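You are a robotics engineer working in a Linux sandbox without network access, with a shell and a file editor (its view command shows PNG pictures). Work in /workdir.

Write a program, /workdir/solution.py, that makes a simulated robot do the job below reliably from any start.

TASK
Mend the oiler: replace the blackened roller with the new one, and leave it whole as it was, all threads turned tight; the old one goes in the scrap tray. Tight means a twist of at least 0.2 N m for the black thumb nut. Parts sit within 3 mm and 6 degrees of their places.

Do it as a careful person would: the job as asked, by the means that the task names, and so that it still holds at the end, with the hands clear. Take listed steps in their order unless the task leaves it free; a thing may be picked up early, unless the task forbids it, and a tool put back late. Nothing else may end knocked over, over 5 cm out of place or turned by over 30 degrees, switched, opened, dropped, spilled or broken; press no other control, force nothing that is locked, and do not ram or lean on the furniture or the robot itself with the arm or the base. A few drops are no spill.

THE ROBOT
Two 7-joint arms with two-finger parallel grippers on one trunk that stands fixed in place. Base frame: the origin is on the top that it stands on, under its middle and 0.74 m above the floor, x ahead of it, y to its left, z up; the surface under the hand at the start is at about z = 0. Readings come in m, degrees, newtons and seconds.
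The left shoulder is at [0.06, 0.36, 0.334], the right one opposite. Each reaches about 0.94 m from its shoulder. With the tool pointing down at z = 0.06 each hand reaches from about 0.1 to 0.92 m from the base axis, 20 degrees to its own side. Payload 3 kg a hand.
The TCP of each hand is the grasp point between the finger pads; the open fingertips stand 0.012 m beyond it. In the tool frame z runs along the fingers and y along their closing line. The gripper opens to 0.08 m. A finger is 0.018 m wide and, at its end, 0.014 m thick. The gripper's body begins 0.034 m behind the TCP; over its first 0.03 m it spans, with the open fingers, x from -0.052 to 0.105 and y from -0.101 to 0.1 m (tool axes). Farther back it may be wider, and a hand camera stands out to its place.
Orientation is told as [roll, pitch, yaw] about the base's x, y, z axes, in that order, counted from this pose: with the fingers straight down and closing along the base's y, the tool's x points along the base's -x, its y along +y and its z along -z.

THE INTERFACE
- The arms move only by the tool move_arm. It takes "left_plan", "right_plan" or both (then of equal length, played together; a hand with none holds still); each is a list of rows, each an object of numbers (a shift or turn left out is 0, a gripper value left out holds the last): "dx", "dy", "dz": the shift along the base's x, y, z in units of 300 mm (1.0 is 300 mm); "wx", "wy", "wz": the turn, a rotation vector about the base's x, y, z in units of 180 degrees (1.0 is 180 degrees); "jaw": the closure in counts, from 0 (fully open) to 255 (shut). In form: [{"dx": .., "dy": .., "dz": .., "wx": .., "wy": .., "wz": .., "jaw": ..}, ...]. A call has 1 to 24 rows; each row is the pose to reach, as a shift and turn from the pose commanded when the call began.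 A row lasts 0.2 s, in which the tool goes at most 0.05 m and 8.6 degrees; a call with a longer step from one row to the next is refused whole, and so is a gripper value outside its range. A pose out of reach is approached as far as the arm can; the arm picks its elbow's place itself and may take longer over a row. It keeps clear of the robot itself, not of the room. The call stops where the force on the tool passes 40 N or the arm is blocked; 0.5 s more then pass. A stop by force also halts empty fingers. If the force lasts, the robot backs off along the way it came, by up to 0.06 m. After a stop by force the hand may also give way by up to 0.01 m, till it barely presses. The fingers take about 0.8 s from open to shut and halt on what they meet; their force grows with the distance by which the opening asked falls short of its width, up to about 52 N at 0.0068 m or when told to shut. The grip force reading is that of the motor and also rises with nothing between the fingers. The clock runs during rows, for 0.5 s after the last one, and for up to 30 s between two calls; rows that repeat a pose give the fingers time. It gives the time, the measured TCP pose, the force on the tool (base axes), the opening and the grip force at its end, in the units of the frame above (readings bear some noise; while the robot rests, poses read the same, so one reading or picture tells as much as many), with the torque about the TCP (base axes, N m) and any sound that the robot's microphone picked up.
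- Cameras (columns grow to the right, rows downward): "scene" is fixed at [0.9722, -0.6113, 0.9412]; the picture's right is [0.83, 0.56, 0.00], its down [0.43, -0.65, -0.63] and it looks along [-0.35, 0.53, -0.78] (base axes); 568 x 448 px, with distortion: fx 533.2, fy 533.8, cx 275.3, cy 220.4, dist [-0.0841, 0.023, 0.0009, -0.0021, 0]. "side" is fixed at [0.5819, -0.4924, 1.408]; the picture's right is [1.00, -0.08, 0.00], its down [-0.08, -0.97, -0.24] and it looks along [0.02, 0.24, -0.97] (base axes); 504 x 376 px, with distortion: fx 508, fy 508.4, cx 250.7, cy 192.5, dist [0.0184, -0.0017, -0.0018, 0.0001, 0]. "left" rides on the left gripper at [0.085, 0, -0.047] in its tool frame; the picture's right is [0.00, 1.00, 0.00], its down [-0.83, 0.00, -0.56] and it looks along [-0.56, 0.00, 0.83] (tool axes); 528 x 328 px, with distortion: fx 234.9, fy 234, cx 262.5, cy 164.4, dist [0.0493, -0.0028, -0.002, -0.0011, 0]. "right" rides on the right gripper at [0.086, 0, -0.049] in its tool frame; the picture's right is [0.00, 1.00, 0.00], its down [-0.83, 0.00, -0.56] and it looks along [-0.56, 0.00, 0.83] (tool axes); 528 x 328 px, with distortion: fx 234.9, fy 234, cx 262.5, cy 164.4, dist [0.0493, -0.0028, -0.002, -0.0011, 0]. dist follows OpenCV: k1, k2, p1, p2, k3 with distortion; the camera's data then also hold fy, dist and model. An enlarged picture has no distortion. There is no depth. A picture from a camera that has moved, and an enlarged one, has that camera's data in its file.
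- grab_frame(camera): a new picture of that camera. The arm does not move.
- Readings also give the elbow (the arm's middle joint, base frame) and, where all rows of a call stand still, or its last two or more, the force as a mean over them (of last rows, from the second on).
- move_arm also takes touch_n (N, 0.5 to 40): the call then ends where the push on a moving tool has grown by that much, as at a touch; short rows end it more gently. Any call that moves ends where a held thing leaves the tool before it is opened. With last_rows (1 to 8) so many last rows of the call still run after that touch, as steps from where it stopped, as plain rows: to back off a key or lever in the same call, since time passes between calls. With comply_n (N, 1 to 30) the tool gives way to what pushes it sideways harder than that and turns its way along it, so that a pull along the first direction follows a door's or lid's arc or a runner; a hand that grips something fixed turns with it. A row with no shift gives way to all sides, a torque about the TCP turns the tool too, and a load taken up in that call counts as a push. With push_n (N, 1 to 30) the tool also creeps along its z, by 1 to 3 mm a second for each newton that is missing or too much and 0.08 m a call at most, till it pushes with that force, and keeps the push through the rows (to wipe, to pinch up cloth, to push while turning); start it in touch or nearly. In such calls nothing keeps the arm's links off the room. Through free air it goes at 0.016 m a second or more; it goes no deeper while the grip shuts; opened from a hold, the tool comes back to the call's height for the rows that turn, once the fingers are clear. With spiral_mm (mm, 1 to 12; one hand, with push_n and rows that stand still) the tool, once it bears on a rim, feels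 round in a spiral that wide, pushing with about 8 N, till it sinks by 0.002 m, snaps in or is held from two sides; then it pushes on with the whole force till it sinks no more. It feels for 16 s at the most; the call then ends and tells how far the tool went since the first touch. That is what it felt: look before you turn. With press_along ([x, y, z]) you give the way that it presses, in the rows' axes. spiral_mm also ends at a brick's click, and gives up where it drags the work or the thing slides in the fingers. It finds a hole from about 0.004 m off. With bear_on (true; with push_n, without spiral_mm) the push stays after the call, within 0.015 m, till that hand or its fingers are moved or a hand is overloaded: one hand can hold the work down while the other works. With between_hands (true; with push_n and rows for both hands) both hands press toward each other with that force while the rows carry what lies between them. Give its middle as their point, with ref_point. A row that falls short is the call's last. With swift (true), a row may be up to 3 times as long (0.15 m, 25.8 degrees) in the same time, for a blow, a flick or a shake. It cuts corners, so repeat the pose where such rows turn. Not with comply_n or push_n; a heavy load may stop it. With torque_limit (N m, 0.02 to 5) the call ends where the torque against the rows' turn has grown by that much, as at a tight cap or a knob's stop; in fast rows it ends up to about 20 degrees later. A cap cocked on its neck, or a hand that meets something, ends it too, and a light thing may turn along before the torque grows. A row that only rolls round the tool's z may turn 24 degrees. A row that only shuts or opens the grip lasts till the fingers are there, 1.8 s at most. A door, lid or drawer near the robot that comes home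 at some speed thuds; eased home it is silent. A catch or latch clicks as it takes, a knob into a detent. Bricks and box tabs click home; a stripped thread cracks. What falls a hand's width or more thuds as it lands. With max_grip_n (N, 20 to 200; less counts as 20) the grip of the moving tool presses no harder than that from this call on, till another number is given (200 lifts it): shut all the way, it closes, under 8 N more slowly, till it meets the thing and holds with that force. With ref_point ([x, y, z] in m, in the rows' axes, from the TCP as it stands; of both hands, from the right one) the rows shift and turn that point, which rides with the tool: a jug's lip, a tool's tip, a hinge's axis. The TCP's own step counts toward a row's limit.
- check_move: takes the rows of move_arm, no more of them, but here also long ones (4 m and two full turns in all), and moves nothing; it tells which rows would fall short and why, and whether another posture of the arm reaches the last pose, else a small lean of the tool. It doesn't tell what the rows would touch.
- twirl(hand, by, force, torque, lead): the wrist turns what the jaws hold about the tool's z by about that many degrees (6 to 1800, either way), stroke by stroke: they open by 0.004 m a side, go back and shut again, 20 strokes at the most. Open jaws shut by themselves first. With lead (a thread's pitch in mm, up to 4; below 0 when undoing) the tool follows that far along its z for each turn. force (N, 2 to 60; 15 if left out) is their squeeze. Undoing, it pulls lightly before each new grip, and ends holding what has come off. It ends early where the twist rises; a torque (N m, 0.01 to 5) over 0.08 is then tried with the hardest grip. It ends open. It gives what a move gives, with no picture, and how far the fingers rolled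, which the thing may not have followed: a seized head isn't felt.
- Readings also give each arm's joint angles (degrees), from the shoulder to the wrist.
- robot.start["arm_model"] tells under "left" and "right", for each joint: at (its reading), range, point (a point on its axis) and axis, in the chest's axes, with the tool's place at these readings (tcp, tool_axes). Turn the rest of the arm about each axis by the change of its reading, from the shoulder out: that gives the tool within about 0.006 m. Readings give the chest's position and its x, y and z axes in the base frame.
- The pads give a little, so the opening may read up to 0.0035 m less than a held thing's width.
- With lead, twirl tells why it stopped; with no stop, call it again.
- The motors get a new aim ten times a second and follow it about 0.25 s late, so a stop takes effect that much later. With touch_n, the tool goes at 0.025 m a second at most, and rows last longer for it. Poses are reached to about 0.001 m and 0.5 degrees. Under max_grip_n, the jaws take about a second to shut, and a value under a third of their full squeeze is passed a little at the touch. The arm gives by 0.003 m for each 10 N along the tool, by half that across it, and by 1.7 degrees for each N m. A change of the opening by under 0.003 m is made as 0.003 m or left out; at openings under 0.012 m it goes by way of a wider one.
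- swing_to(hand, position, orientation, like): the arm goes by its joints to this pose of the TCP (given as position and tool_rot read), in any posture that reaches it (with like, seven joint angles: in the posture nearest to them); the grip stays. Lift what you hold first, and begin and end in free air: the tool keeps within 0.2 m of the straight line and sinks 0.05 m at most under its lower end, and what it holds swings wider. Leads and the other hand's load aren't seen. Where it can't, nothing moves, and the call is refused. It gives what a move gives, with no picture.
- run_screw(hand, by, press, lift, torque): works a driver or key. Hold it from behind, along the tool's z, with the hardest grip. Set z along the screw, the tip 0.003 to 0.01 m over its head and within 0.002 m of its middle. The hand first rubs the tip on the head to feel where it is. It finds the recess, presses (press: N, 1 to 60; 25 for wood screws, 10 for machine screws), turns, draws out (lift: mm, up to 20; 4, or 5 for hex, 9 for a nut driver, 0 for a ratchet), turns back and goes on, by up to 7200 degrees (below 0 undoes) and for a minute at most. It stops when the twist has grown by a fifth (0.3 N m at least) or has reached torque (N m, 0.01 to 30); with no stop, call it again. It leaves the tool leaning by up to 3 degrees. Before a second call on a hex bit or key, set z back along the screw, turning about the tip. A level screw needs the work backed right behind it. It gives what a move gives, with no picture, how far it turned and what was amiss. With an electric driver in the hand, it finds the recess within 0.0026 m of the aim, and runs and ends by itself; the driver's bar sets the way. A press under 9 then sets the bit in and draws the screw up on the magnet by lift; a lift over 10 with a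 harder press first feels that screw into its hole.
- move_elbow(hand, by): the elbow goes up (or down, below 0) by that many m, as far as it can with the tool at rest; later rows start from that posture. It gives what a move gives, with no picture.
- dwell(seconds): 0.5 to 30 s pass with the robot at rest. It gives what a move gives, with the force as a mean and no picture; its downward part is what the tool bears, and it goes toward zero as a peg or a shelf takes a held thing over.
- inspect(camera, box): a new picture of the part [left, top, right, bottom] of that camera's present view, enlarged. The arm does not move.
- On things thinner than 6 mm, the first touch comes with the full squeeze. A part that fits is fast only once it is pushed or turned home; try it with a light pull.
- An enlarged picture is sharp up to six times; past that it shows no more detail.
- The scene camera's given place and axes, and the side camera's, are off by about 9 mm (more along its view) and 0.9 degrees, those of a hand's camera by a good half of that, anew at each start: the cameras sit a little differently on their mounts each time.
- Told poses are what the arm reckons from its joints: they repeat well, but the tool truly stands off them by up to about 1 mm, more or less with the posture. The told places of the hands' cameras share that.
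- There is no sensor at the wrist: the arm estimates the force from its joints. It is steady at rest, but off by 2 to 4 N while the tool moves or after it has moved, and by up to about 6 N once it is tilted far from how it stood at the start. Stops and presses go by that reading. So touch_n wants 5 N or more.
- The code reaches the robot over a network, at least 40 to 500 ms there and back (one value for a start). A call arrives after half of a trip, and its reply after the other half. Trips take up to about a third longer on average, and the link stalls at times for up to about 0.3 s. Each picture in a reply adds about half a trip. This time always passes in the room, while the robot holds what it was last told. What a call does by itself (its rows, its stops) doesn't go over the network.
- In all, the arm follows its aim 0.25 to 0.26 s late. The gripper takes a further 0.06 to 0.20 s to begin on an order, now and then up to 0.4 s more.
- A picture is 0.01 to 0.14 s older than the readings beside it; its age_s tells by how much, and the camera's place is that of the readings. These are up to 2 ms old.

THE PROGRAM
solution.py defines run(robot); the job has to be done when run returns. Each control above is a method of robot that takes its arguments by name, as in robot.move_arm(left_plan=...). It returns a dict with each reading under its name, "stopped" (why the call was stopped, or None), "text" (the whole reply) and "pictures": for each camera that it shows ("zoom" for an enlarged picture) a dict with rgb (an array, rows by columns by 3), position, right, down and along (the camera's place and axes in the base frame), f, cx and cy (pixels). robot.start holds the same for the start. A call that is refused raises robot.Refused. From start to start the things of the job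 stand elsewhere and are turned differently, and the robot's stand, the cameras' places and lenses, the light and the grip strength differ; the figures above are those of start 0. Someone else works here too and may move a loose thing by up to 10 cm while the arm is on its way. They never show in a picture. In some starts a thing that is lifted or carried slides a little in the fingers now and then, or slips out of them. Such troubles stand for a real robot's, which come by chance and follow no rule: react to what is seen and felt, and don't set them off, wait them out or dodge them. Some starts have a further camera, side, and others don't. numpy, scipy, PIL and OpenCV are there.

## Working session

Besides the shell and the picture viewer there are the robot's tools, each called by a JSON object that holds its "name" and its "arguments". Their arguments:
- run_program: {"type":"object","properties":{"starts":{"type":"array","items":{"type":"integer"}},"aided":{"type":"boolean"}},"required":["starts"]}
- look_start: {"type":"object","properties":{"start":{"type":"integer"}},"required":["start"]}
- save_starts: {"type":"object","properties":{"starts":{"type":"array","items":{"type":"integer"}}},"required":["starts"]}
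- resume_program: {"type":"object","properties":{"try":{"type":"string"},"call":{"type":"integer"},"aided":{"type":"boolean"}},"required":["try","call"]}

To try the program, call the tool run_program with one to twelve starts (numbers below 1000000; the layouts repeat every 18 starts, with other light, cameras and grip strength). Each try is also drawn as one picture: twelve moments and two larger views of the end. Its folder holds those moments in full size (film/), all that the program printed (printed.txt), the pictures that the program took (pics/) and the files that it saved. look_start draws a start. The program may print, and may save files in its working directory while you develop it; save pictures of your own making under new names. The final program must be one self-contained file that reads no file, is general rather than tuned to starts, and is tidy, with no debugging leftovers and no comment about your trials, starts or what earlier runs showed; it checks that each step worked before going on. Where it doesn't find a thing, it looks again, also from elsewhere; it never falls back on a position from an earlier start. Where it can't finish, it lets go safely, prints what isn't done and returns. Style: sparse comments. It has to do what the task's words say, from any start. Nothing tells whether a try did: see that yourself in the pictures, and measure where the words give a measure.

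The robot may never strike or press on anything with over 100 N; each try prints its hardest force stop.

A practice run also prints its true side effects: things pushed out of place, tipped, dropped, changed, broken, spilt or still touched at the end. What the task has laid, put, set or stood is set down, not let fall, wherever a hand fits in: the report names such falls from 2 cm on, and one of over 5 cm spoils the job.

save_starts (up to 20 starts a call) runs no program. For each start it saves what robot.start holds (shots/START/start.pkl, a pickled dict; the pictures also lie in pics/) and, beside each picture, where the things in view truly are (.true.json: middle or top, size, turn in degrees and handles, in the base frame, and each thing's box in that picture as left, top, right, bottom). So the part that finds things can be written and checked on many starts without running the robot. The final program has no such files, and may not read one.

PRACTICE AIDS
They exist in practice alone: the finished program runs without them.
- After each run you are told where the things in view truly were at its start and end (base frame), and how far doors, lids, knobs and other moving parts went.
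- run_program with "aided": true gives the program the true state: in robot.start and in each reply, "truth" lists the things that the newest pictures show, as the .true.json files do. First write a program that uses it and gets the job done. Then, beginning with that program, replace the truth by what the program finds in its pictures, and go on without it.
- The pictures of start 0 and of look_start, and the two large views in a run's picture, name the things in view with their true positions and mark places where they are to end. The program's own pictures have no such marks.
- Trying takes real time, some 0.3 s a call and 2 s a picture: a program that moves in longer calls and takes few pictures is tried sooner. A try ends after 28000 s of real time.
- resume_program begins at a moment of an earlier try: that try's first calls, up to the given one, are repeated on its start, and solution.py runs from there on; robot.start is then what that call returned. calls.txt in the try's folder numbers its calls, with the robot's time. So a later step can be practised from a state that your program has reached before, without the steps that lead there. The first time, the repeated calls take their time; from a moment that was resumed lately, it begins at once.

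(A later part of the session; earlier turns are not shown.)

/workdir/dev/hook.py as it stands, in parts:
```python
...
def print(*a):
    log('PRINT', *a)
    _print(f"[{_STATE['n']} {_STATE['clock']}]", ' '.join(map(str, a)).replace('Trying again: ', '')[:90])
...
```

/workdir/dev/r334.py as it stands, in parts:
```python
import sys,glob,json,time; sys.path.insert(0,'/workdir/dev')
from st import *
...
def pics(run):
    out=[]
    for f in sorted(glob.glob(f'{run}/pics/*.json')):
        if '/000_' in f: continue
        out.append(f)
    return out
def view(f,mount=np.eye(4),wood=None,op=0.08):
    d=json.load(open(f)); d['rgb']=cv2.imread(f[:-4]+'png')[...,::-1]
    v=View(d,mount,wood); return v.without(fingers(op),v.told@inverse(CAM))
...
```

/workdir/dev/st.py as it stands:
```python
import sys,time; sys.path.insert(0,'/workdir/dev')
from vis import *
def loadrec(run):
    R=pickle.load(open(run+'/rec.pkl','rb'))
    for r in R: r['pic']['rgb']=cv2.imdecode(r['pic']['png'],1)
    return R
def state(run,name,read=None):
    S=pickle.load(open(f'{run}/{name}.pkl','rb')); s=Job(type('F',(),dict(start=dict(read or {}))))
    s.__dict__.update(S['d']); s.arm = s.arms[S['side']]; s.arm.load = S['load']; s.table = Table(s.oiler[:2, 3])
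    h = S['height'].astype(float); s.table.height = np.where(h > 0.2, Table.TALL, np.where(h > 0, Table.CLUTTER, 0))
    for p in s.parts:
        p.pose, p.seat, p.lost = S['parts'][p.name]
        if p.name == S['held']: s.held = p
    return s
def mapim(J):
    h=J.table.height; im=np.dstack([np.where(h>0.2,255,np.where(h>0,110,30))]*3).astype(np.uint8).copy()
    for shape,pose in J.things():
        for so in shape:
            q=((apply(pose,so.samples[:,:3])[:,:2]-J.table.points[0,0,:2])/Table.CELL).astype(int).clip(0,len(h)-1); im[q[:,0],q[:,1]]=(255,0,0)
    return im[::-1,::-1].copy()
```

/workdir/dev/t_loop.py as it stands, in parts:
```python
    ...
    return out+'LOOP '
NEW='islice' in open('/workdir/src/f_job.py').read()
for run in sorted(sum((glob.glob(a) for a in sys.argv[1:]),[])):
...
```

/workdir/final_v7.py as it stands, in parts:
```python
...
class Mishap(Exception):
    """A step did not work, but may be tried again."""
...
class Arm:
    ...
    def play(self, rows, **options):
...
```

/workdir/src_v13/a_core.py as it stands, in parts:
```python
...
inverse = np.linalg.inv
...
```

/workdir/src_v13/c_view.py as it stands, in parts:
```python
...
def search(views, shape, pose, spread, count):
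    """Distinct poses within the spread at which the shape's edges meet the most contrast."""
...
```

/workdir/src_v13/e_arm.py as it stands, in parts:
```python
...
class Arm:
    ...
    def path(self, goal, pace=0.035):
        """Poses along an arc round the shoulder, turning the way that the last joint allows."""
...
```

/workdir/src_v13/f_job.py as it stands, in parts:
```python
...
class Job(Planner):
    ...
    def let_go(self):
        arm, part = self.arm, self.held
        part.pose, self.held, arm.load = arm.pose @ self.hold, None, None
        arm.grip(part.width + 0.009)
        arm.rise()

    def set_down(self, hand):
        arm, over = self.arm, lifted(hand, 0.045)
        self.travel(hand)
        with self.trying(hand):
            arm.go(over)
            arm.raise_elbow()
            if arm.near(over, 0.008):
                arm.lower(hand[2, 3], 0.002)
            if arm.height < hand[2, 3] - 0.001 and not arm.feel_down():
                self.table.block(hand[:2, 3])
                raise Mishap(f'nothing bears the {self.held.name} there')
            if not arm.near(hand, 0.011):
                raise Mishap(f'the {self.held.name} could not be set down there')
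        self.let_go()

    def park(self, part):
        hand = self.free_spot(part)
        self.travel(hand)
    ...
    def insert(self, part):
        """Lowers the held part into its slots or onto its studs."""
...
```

View /tmp/b.png

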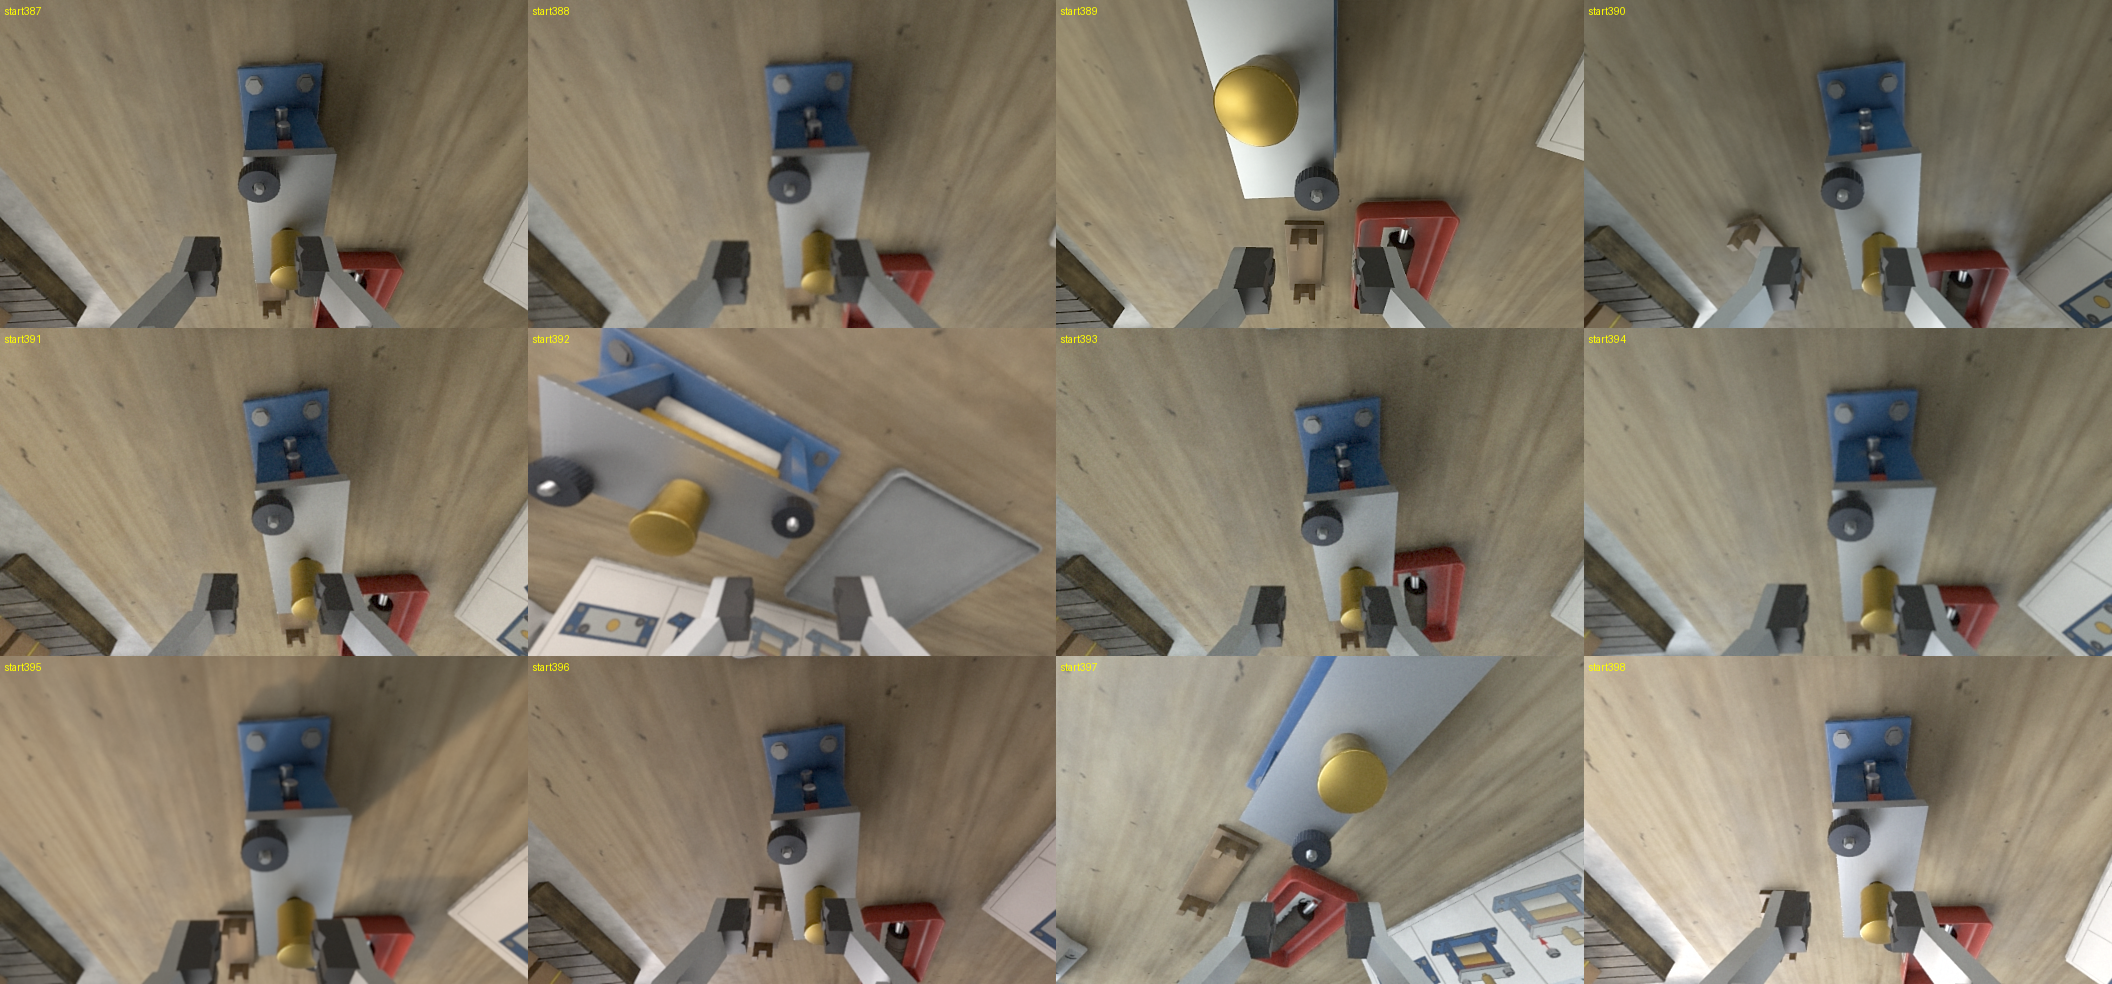

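View /tmp/c.png

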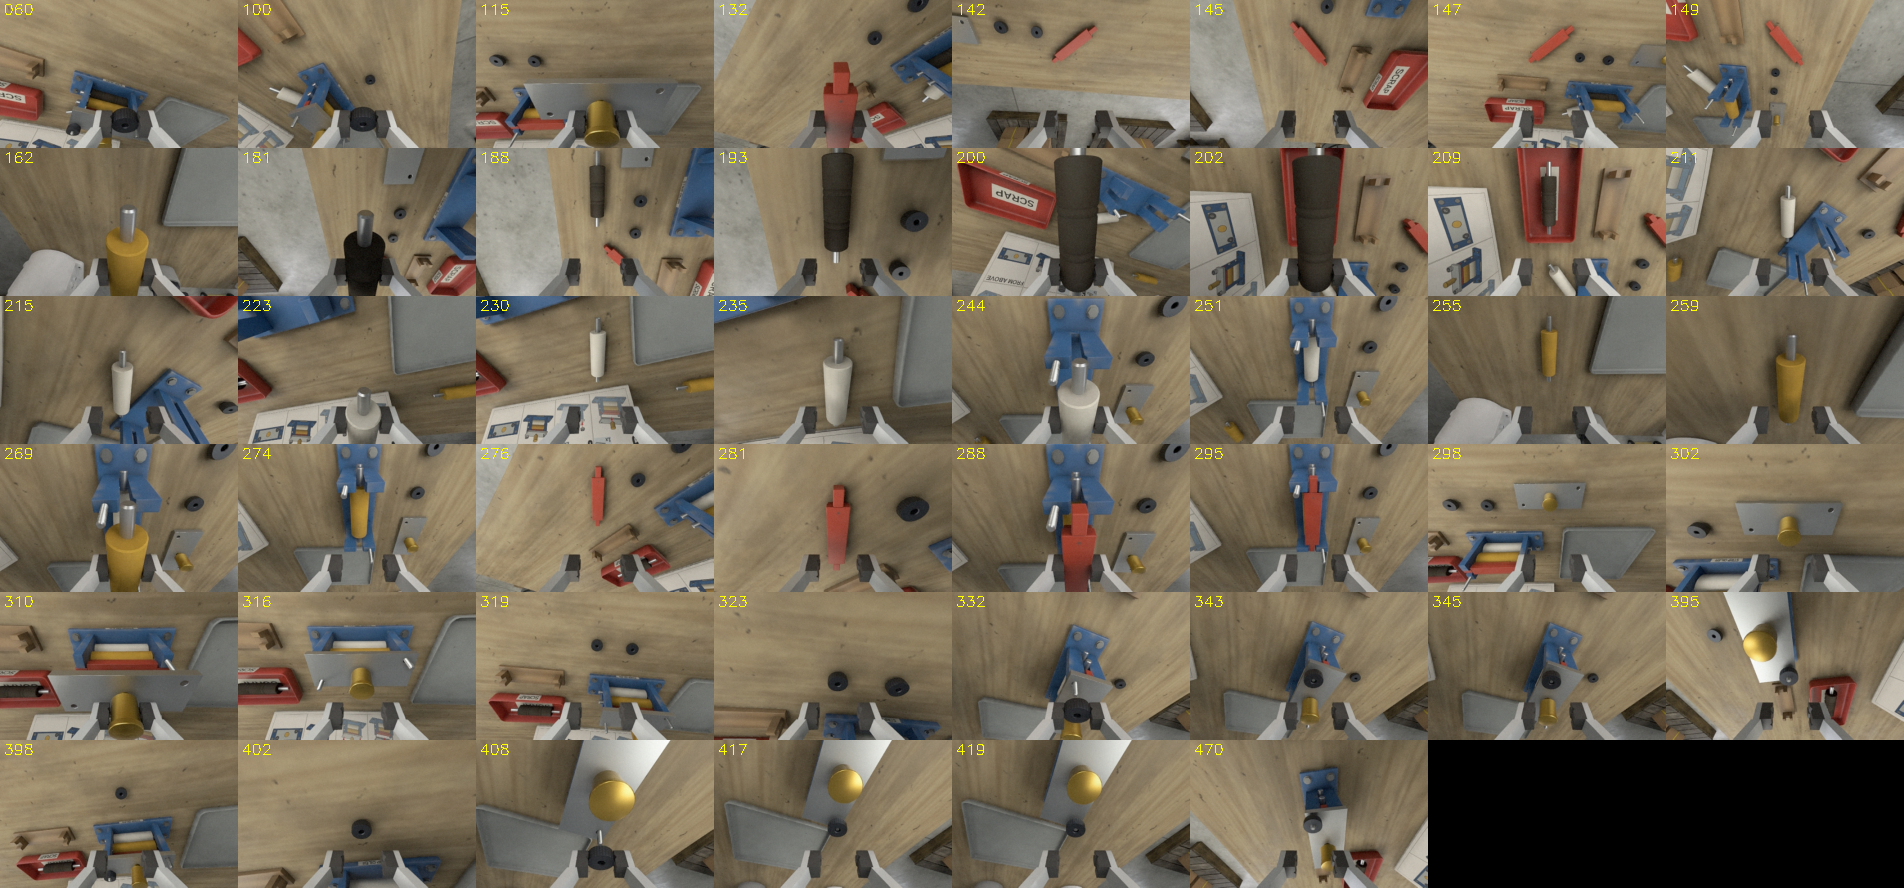

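```bash
cd /workdir; python3 - <<'E'
import sys; sys.path.insert(0,'/workdir/dev')
from r334 import *
rows=[]
for s in (389,392,397):
    F=pics(f'runs/060_start{s}')
    def brass(f):
        r,g,b=cv2.imread(f[:-4]+'png')[255:320,245:285,::-1].mean((0,1)); v=view(f); h=(v.told@inverse(CAM))[2,3]
        return 0.15<h<0.163 and g>1.5*b and r>g
    k=[i for i,f in enumerate(F) if brass(f)][-1]
    row=[]
    for f in F[k:k+2]+F[k+2:k+3]:
        im=(255*(cv2.imread(f[:-4]+'png')/255.)**0.75).astype(np.uint8); cv2.putText(im,f'{s} '+f.split('/')[-1][:3],(3,14),0,0.5,(0,255,255),1); row.append(im)
    rows.append(np.hstack(row))
cv2.imwrite('/tmp/b.png',np.vstack(rows))
E
grep -n grab_frame runs/060_start391/calls.txt | sed -n 12,15p; sed -n 112,130p runs/060_start391/calls.txt | tr '\n' ';'; cat dev/rs.py | head -20
```

```text
89:89 231.2 s grab_frame
104:104 261.6 s grab_frame
113:113 279.7 s grab_frame
115:115 283.3 s grab_frame
112 279.4 s move_arm;113 279.7 s grab_frame;114 283.0 s move_arm;115 283.3 s grab_frame;116 286.7 s move_arm;117 286.9 s grab_frame;118 290.3 s move_arm;119 290.6 s grab_frame;120 312.2 s move_arm;121 313.4 s move_arm;122 314.8 s move_arm;123 316.0 s move_arm;124 319.2 s move_arm;125 320.6 s move_arm;126 322.8 s move_arm;127 327.2 s move_arm;128 331.0 s move_arm;129 333.2 s move_arm;130 333.5 s grab_frame;Job.tighten = lambda s, nut: True
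_run2 = run
def run(robot):
    import os
    key = round(float(robot.start['clock']))
    for path, step, clock, last in _CASES:
        if abs(clock - key) < 4:
            _resume(path, step); _steps = Job.steps; Job.steps = lambda s: _steps(s)[:last + 1]
            return _run2(robot)
    _print('no case', key)
```

View /tmp/b.png

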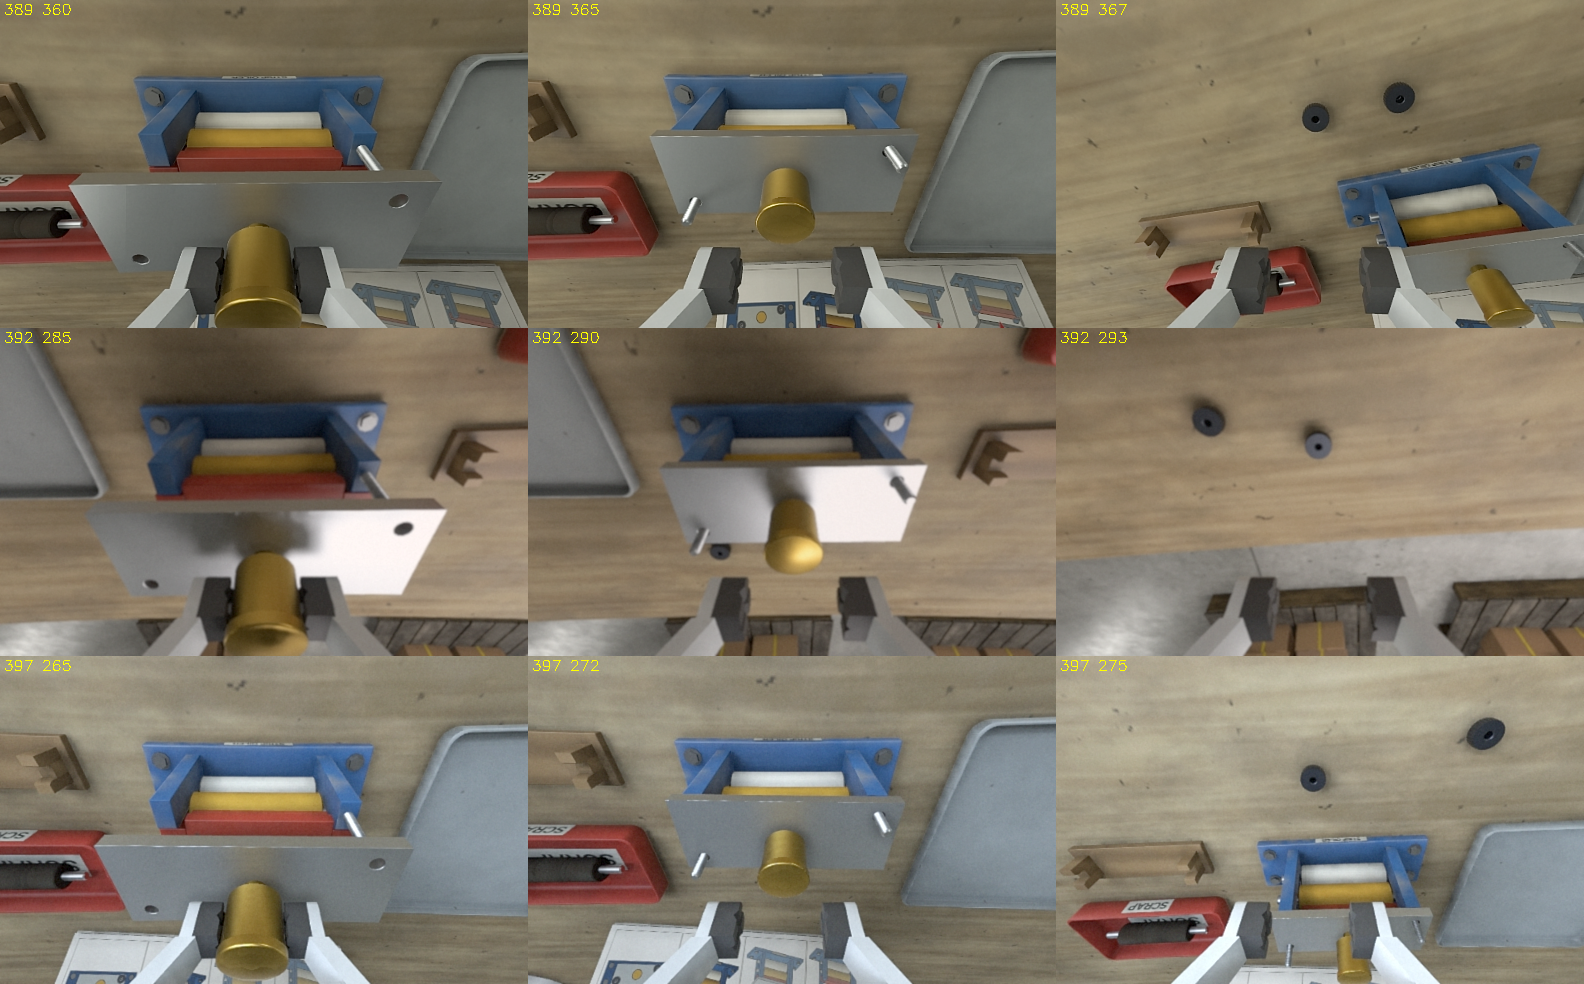

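View /tmp/a.png

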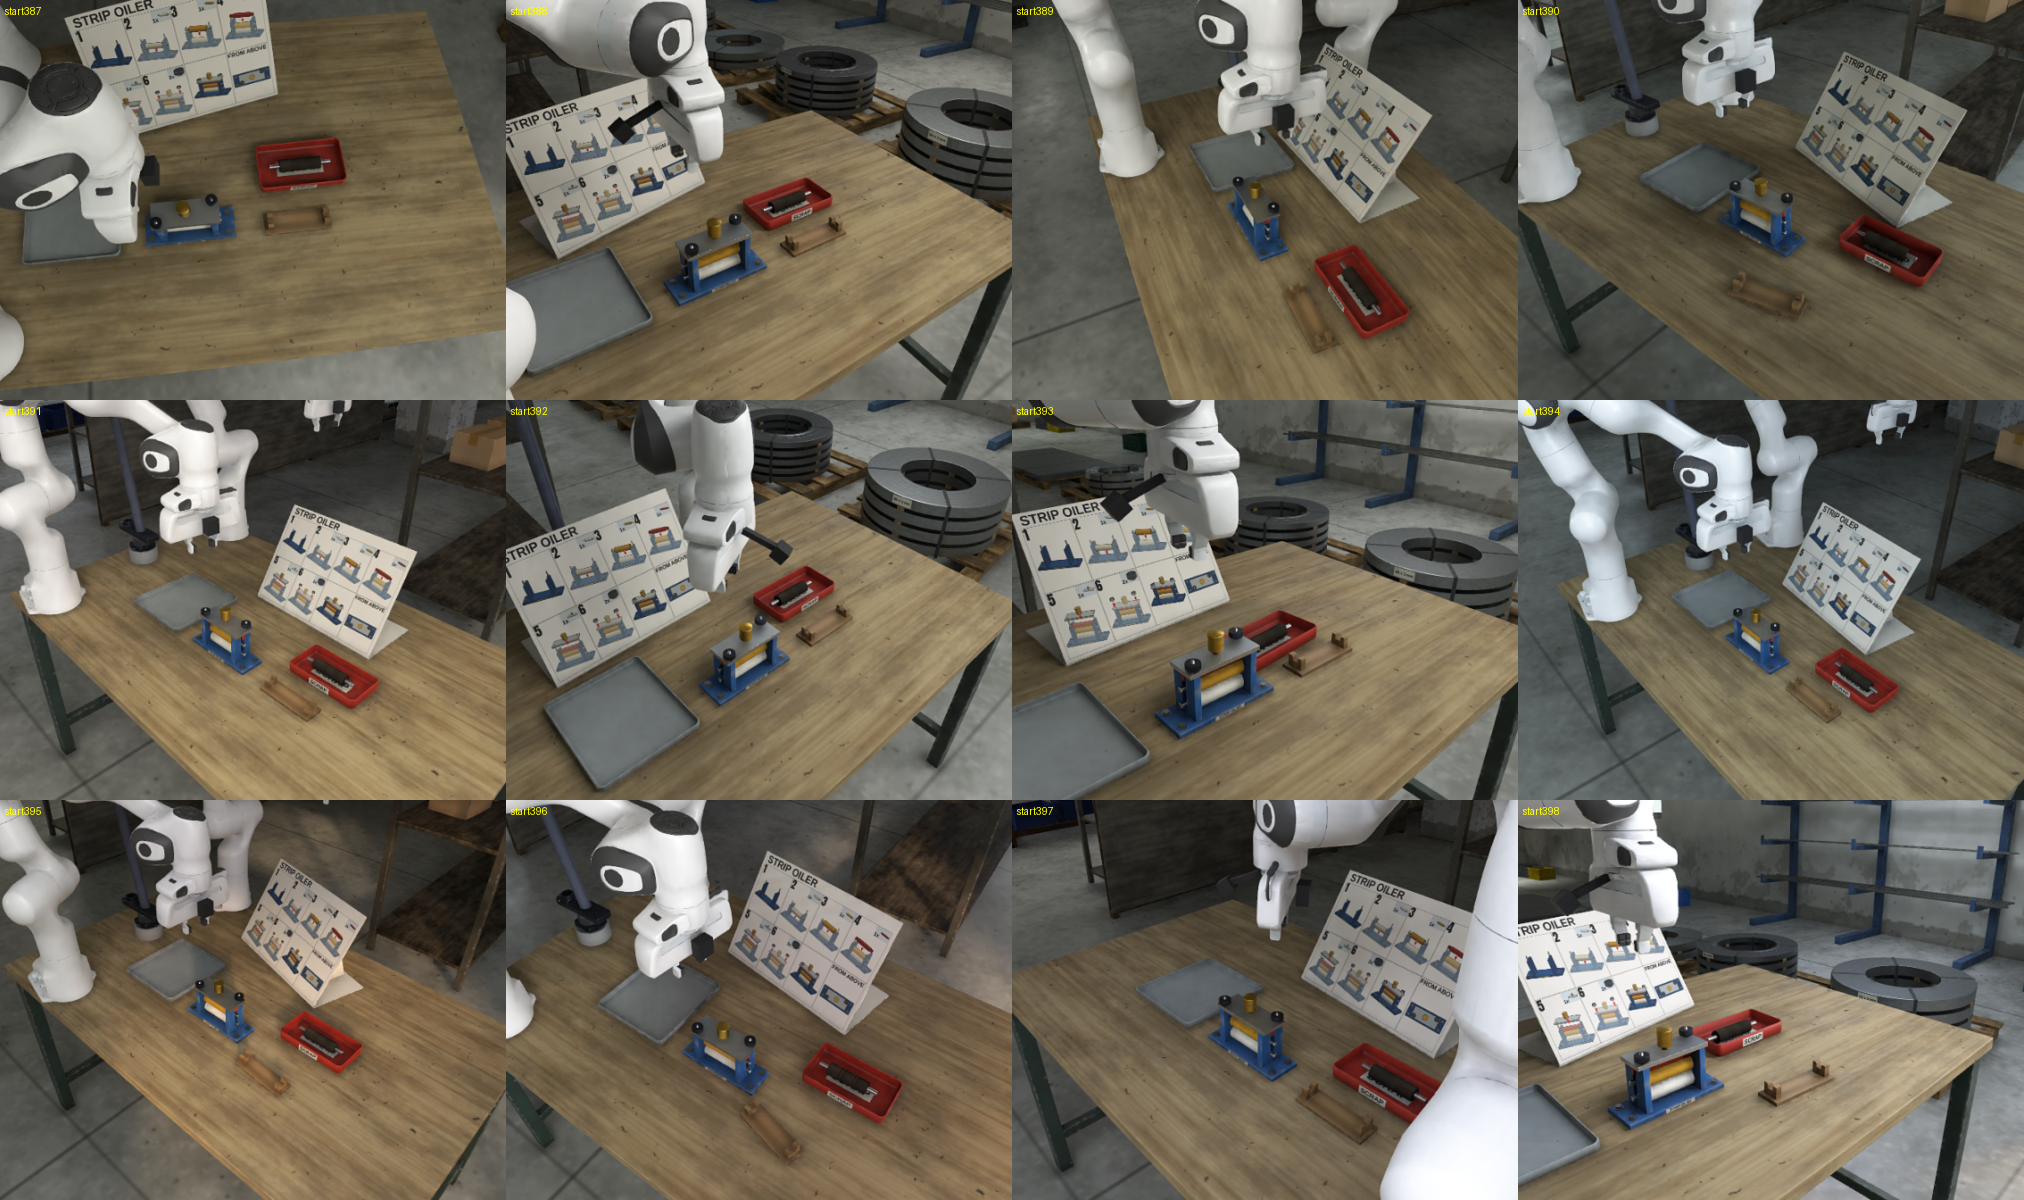

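```bash
cd /workdir; sed -n 104,112p runs/060_start391/calls.txt | tr '\n' ';'; cat > solution.py <<'E'
def run(robot):
    s = robot.start
    print({k: s[k] for k in ('clock', 'right_position', 'right_tool_rot', 'right_ft_force', 'right_ft_torque', 'right_opening', 'right_finger_force', 'stopped') if k in s})
E
```

```text
104 261.6 s grab_frame;105 263.0 s move_arm;106 264.8 s move_arm;107 268.4 s move_arm;108 269.5 s move_arm;109 271.0 s move_arm;110 273.6 s move_arm;111 275.2 s move_arm;112 279.4 s move_arm;
```

{"name": "resume_program", "arguments": {"try": "060_start391", "call": 107}}

```text
start 391: the program ran to its end; ended at 269 s after 0 calls; force stops 0; side effects: wj oiler wick is still touched; picture: runs/061_start391/film.png
truly, at the start (base frame, m): new roller middle [0.632, -0.064, 0.015], turned 31.0 degrees; yellow upper roller middle [0.6, -0.145, 0.06], turned 0.0 degrees; red wick bar middle [0.6, -0.145, 0.082], turned 0.0 degrees; oiler bridge middle [0.6, -0.145, 0.115], turned 0.0 degrees; black thumb nut middle [0.543, -0.163, 0.107], turned 0.0 degrees; black thumb nut middle [0.657, -0.127, 0.107], turned 0.0 degrees; blackened roller middle [0.6, -0.145, 0.03], turned 0.0 degrees; scrap tray top [0.865, -0.03, 0.004], turned 0.0 degrees; oiler leaflet middle [0.674, 0.2, 0.133], turned -1.0 degrees; scrap tray middle [0.865, -0.03, 0.015], turned 0.0 degrees
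truly, at the end (base frame, m): new roller middle [0.632, -0.064, 0.015], turned 31.0 degrees; yellow upper roller middle [0.6, -0.145, 0.06], turned 0.0 degrees; red wick bar middle [0.773, -0.288, 0.008], turned -135.0 degrees; oiler bridge middle [0.481, -0.281, 0.023], turned 0.0 degrees; black thumb nut middle [0.615, -0.263, 0.007], turned -83.0 degrees; black thumb nut middle [0.691, -0.264, 0.007], turned -40.0 degrees; blackened roller middle [0.6, -0.145, 0.03], turned 0.0 degrees; scrap tray top [0.865, -0.03, 0.004], turned 0.0 degrees; wooden roller rest middle [0.84, -0.16, 0.016], turned 0.0 degrees; scrap tray middle [0.865, -0.03, 0.015], turned 0.0 degrees
{'clock': 268.4, 'right_position': [0.7668, -0.295, 0.0142], 'right_tool_rot': [0.0, 0.2, 44.7], 'right_ft_force': [-0.8, 0.3, 4.8], 'right_ft_torque': [0.08, -0.12, 0.14], 'right_opening': 0.0234, 'right_finger_force': 48.5, 'stopped': None}
```

{"name": "resume_program", "arguments": {"try": "060_start391", "call": 108}}

```text
start 391: the program ran to its end; ended at 270 s after 0 calls; force stops 1, the hardest at 40 N; side effects: none; picture: runs/062_start391/film.png
truly, at the start (base frame, m): new roller middle [0.632, -0.064, 0.015], turned 31.0 degrees; yellow upper roller middle [0.6, -0.145, 0.06], turned 0.0 degrees; red wick bar middle [0.6, -0.145, 0.082], turned 0.0 degrees; oiler bridge middle [0.6, -0.145, 0.115], turned 0.0 degrees; black thumb nut middle [0.543, -0.163, 0.107], turned 0.0 degrees; black thumb nut middle [0.657, -0.127, 0.107], turned 0.0 degrees; blackened roller middle [0.6, -0.145, 0.03], turned 0.0 degrees; scrap tray top [0.865, -0.03, 0.004], turned 0.0 degrees; oiler leaflet middle [0.674, 0.2, 0.133], turned -1.0 degrees; scrap tray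 middle [0.865, -0.03, 0.015], turned 0.0 degrees
truly, at the end (base frame, m): new roller middle [0.632, -0.064, 0.015], turned 31.0 degrees; red wick bar middle [0.773, -0.288, 0.008], turned -135.0 degrees; oiler bridge middle [0.481, -0.281, 0.023], turned 0.0 degrees; black thumb nut middle [0.615, -0.263, 0.007], turned -83.0 degrees; black thumb nut middle [0.691, -0.264, 0.007], turned -40.0 degrees; blackened roller middle [0.6, -0.145, 0.03], turned 0.0 degrees; scrap tray top [0.865, -0.03, 0.004], turned 0.0 degrees; wooden roller rest middle [0.84, -0.16, 0.016], turned 0.0 degrees; scrap tray middle [0.865, -0.03, 0.015], turned 0.0 degrees
{'clock': 269.5, 'right_position': [0.7663, -0.2959, 0.0121], 'right_tool_rot': [0.0, 0.4, 44.3], 'right_ft_force': [0.6, -0.2, 0.8], 'right_ft_torque': [-0.03, 0.11, 0.11], 'right_opening': 0.0335, 'right_finger_force': 0.0, 'stopped': 'stopped in row 1 (right hand): the force on the tool passed its limit at 40 N (the readings are from after the stop); the commanded pose is now the measured one'}
```

{"name": "resume_program", "arguments": {"try": "060_start391", "call": 109}}

```text
start 391: the program ran to its end; ended at 271 s after 0 calls; force stops 1, the hardest at 40 N; side effects: none; picture: runs/063_start391/film.png
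truly, at the start (base frame, m): new roller middle [0.632, -0.064, 0.015], turned 31.0 degrees; yellow upper roller middle [0.6, -0.145, 0.06], turned 0.0 degrees; red wick bar middle [0.6, -0.145, 0.082], turned 0.0 degrees; oiler bridge middle [0.6, -0.145, 0.115], turned 0.0 degrees; black thumb nut middle [0.543, -0.163, 0.107], turned 0.0 degrees; black thumb nut middle [0.657, -0.127, 0.107], turned 0.0 degrees; blackened roller middle [0.6, -0.145, 0.03], turned 0.0 degrees; scrap tray top [0.865, -0.03, 0.004], turned 0.0 degrees; oiler leaflet middle [0.674, 0.2, 0.133], turned -1.0 degrees; scrap tray middle [0.865, -0.03, 0.015], turned 0.0 degrees
truly, at the end (base frame, m): new roller middle [0.632, -0.064, 0.015], turned 31.0 degrees; red wick bar middle [0.773, -0.288, 0.008], turned -135.0 degrees; oiler bridge middle [0.481, -0.281, 0.023], turned 0.0 degrees; black thumb nut middle [0.615, -0.263, 0.007], turned -83.0 degrees; black thumb nut middle [0.691, -0.264, 0.007], turned -40.0 degrees; blackened roller middle [0.6, -0.145, 0.03], turned 0.0 degrees; scrap tray top [0.865, -0.03, 0.004], turned 0.0 degrees; wooden roller rest middle [0.84, -0.16, 0.016], turned 0.0 degrees; scrap tray middle [0.865, -0.03, 0.015], turned 0.0 degrees
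{'clock': 271.0, 'right_position': [0.7663, -0.2958, 0.0121], 'right_tool_rot': [0.0, 0.5, 44.3], 'right_ft_force': [0.7, 0.0, 0.8], 'right_ft_torque': [-0.04, 0.11, 0.11], 'right_opening': 0.0364, 'right_finger_force': 0.0, 'stopped': None}
```

```bash
cd /workdir; cp final_v7.py solution.py; cmp solution.py runs/060_start391/solution.py && echo restored
```

```text
restored
```

```bash
cd /workdir; grep -H "40 N" runs/05[34]_*/printed.txt runs/058_*/printed.txt | cut -c1-120; grep -h "STOP.*passed its limit" runs/04[4-9]_*/log.txt runs/05*/log.txt 2>/dev/null | cut -c1-170 | head -12; echo; python3 - <<'E'
import glob,re,numpy as np
before,after=[],[]
for f in glob.glob('/workdir/runs/04[1-9]_*/log.txt'):
    L=[l for l in open(f) if re.match(r'\d+ \d',l)]
    for a,b in zip(L,L[1:]):
        if 'set_down>let_go>grip' in b:
            za,zb=[float(re.search(r'\[[-\d.]+, [-\d.]+, ([-\d.]+)\]',l).group(1)) for l in (a,b)]
            fz=float(re.search(r"F \[[-\d.]+, [-\d.]+, ([-\d.]+)\]",a).group(1))
            if za<0.0165: before.append((za*1000,zb*1000,fz,'STOP' in a))
B=np.array(before); print(len(B))
for stop in (0,1):
    S=B[B[:,3]==stop]
    if len(S): print('touch stop' if stop else 'no stop',len(S),'z before',np.percentile(S[:,0],[5,50,95]).round(1),'z after',np.percentile(S[:,1],[5,50,95]).round(1),'sink',np.percentile(S[:,0]-S[:,1],[5,50,95]).round(1),'F',np.percentile(S[:,2],[5,50,95]).round(1))
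E
```

```text
runs/053_start353/printed.txt:Trying again: stopped in row 1 (right hand): the force on the tool passed its limit at 40 
749 2317.8 put_in>pick>take>descend>lower [0.5171, -0.0869, 0.0403] [0.1, 0.4, 4.3] F [-1.7, -2.9, -1.6] Tz -0.06 op 0.036 0.0 J [61, 33, -27, 127, 33, 27, 3] STOP stoppe
795 2487.1 put_in>pick>take>descend>lower [0.5126, -0.0866, 0.0402] [-0.2, -0.1, -175.7] F [-0.4, -1.4, -0.3] Tz 0.12 op 0.036 0.0 J [45, 29, -12, 130, 16, 23, -164] STOP
885 2808.2 put_in>pick>take>descend>lower [0.5073, -0.087, 0.0413] [0.2, 5.1, -176.0] F [-0.8, -2.4, -0.8] Tz 0.23 op 0.036 0.0 J [31, 27, 0, 134, -10, 15, -144] STOP sto
68 167.7 take_off>pick>take>lift>rise>go [0.5424, 0.1274, 0.123] [0.0, -0.4, 150.1] F [-1.7, 0.4, -2.9] Tz 0.14 op 0.0239 39.0 J [25, 18, 0, 130, 0, 33, -184] STOP stoppe
184 461.5 take_off>pick>take>descend>lower [0.7426, 0.2261, 0.0668] [-0.6, -30.8, -39.3] F [-0.6, -0.3, 0.1] Tz -0.26 op 0.0399 0.1 J [13, 42, 0, 104, 65, 15, -87] STOP s
222 549.4 take_off>pick>take>descend>lower [0.7428, 0.2275, 0.0669] [-0.2, -31.0, -39.7] F [-2.3, -0.6, -0.1] Tz -0.18 op 0.0399 0.0 J [19, 42, -6, 103, 71, 18, -90] STOP
281 684.7 take_off>pick>take>descend>lower [0.743, 0.2268, 0.0674] [-0.2, -30.9, -39.3] F [0.2, 0.1, -1.2] Tz -0.34 op 0.0399 0.0 J [24, 43, -12, 102, 75, 20, -91] STOP s
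319 772.0 take_off>pick>take>descend>lower [0.7316, 0.2343, 0.0579] [0.4, 46.3, 140.6] F [-0.1, 0.3, -0.9] Tz -0.31 op 0.0399 0.0 J [-22, 56, 21, 102, -73, -20, -157] STO
339 816.5 take_off>pick>take>descend>lower [0.7324, 0.2359, 0.0582] [-0.1, 46.4, 140.9] F [-1.8, 0.8, -2.3] Tz -0.45 op 0.0399 0.0 J [-31, 63, 37, 87, -143, -11, -94] STO

40
no stop 23 z before [14.4 15.  15.9] z after [12.6 14.  15.8] sink [0.  1.1 1.8] F [1.7 3.3 4.9]
touch stop 17 z before [14.6 15.1 15.6] z after [14.6 15.  15.6] sink [0.  0.  0.1] F [-2.1  0.7  3.4]
```

```bash
cd /workdir; python3 - <<'E'
p='src/f_job.py'; s=open(p).read()
old="""                raise Mishap(f'the {self.held.name} could not be set down there')
        self.let_go()
"""
new="""                raise Mishap(f'the {self.held.name} could not be set down there')
        if not arm.reading['stopped']:      # still pressing: the fingertips would spring onto the table as they open
            arm.play([arm.row((0, 0, 0.001))])
        self.let_go()
"""
assert s.count(old)==1
open(p,'w').write(s.replace(old,new))
E
./build.sh; awk 'length>125' solution.py; diff final_v7.py solution.py; cp solution.py final_v8.py; rm -rf src_v14; cp -r src src_v14
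```

```text
1562 solution.py
1390a1391,1392
>         if not arm.reading['stopped']:      # still pressing: the fingertips would spring onto the table as they open
>             arm.play([arm.row((0, 0, 0.001))])
```

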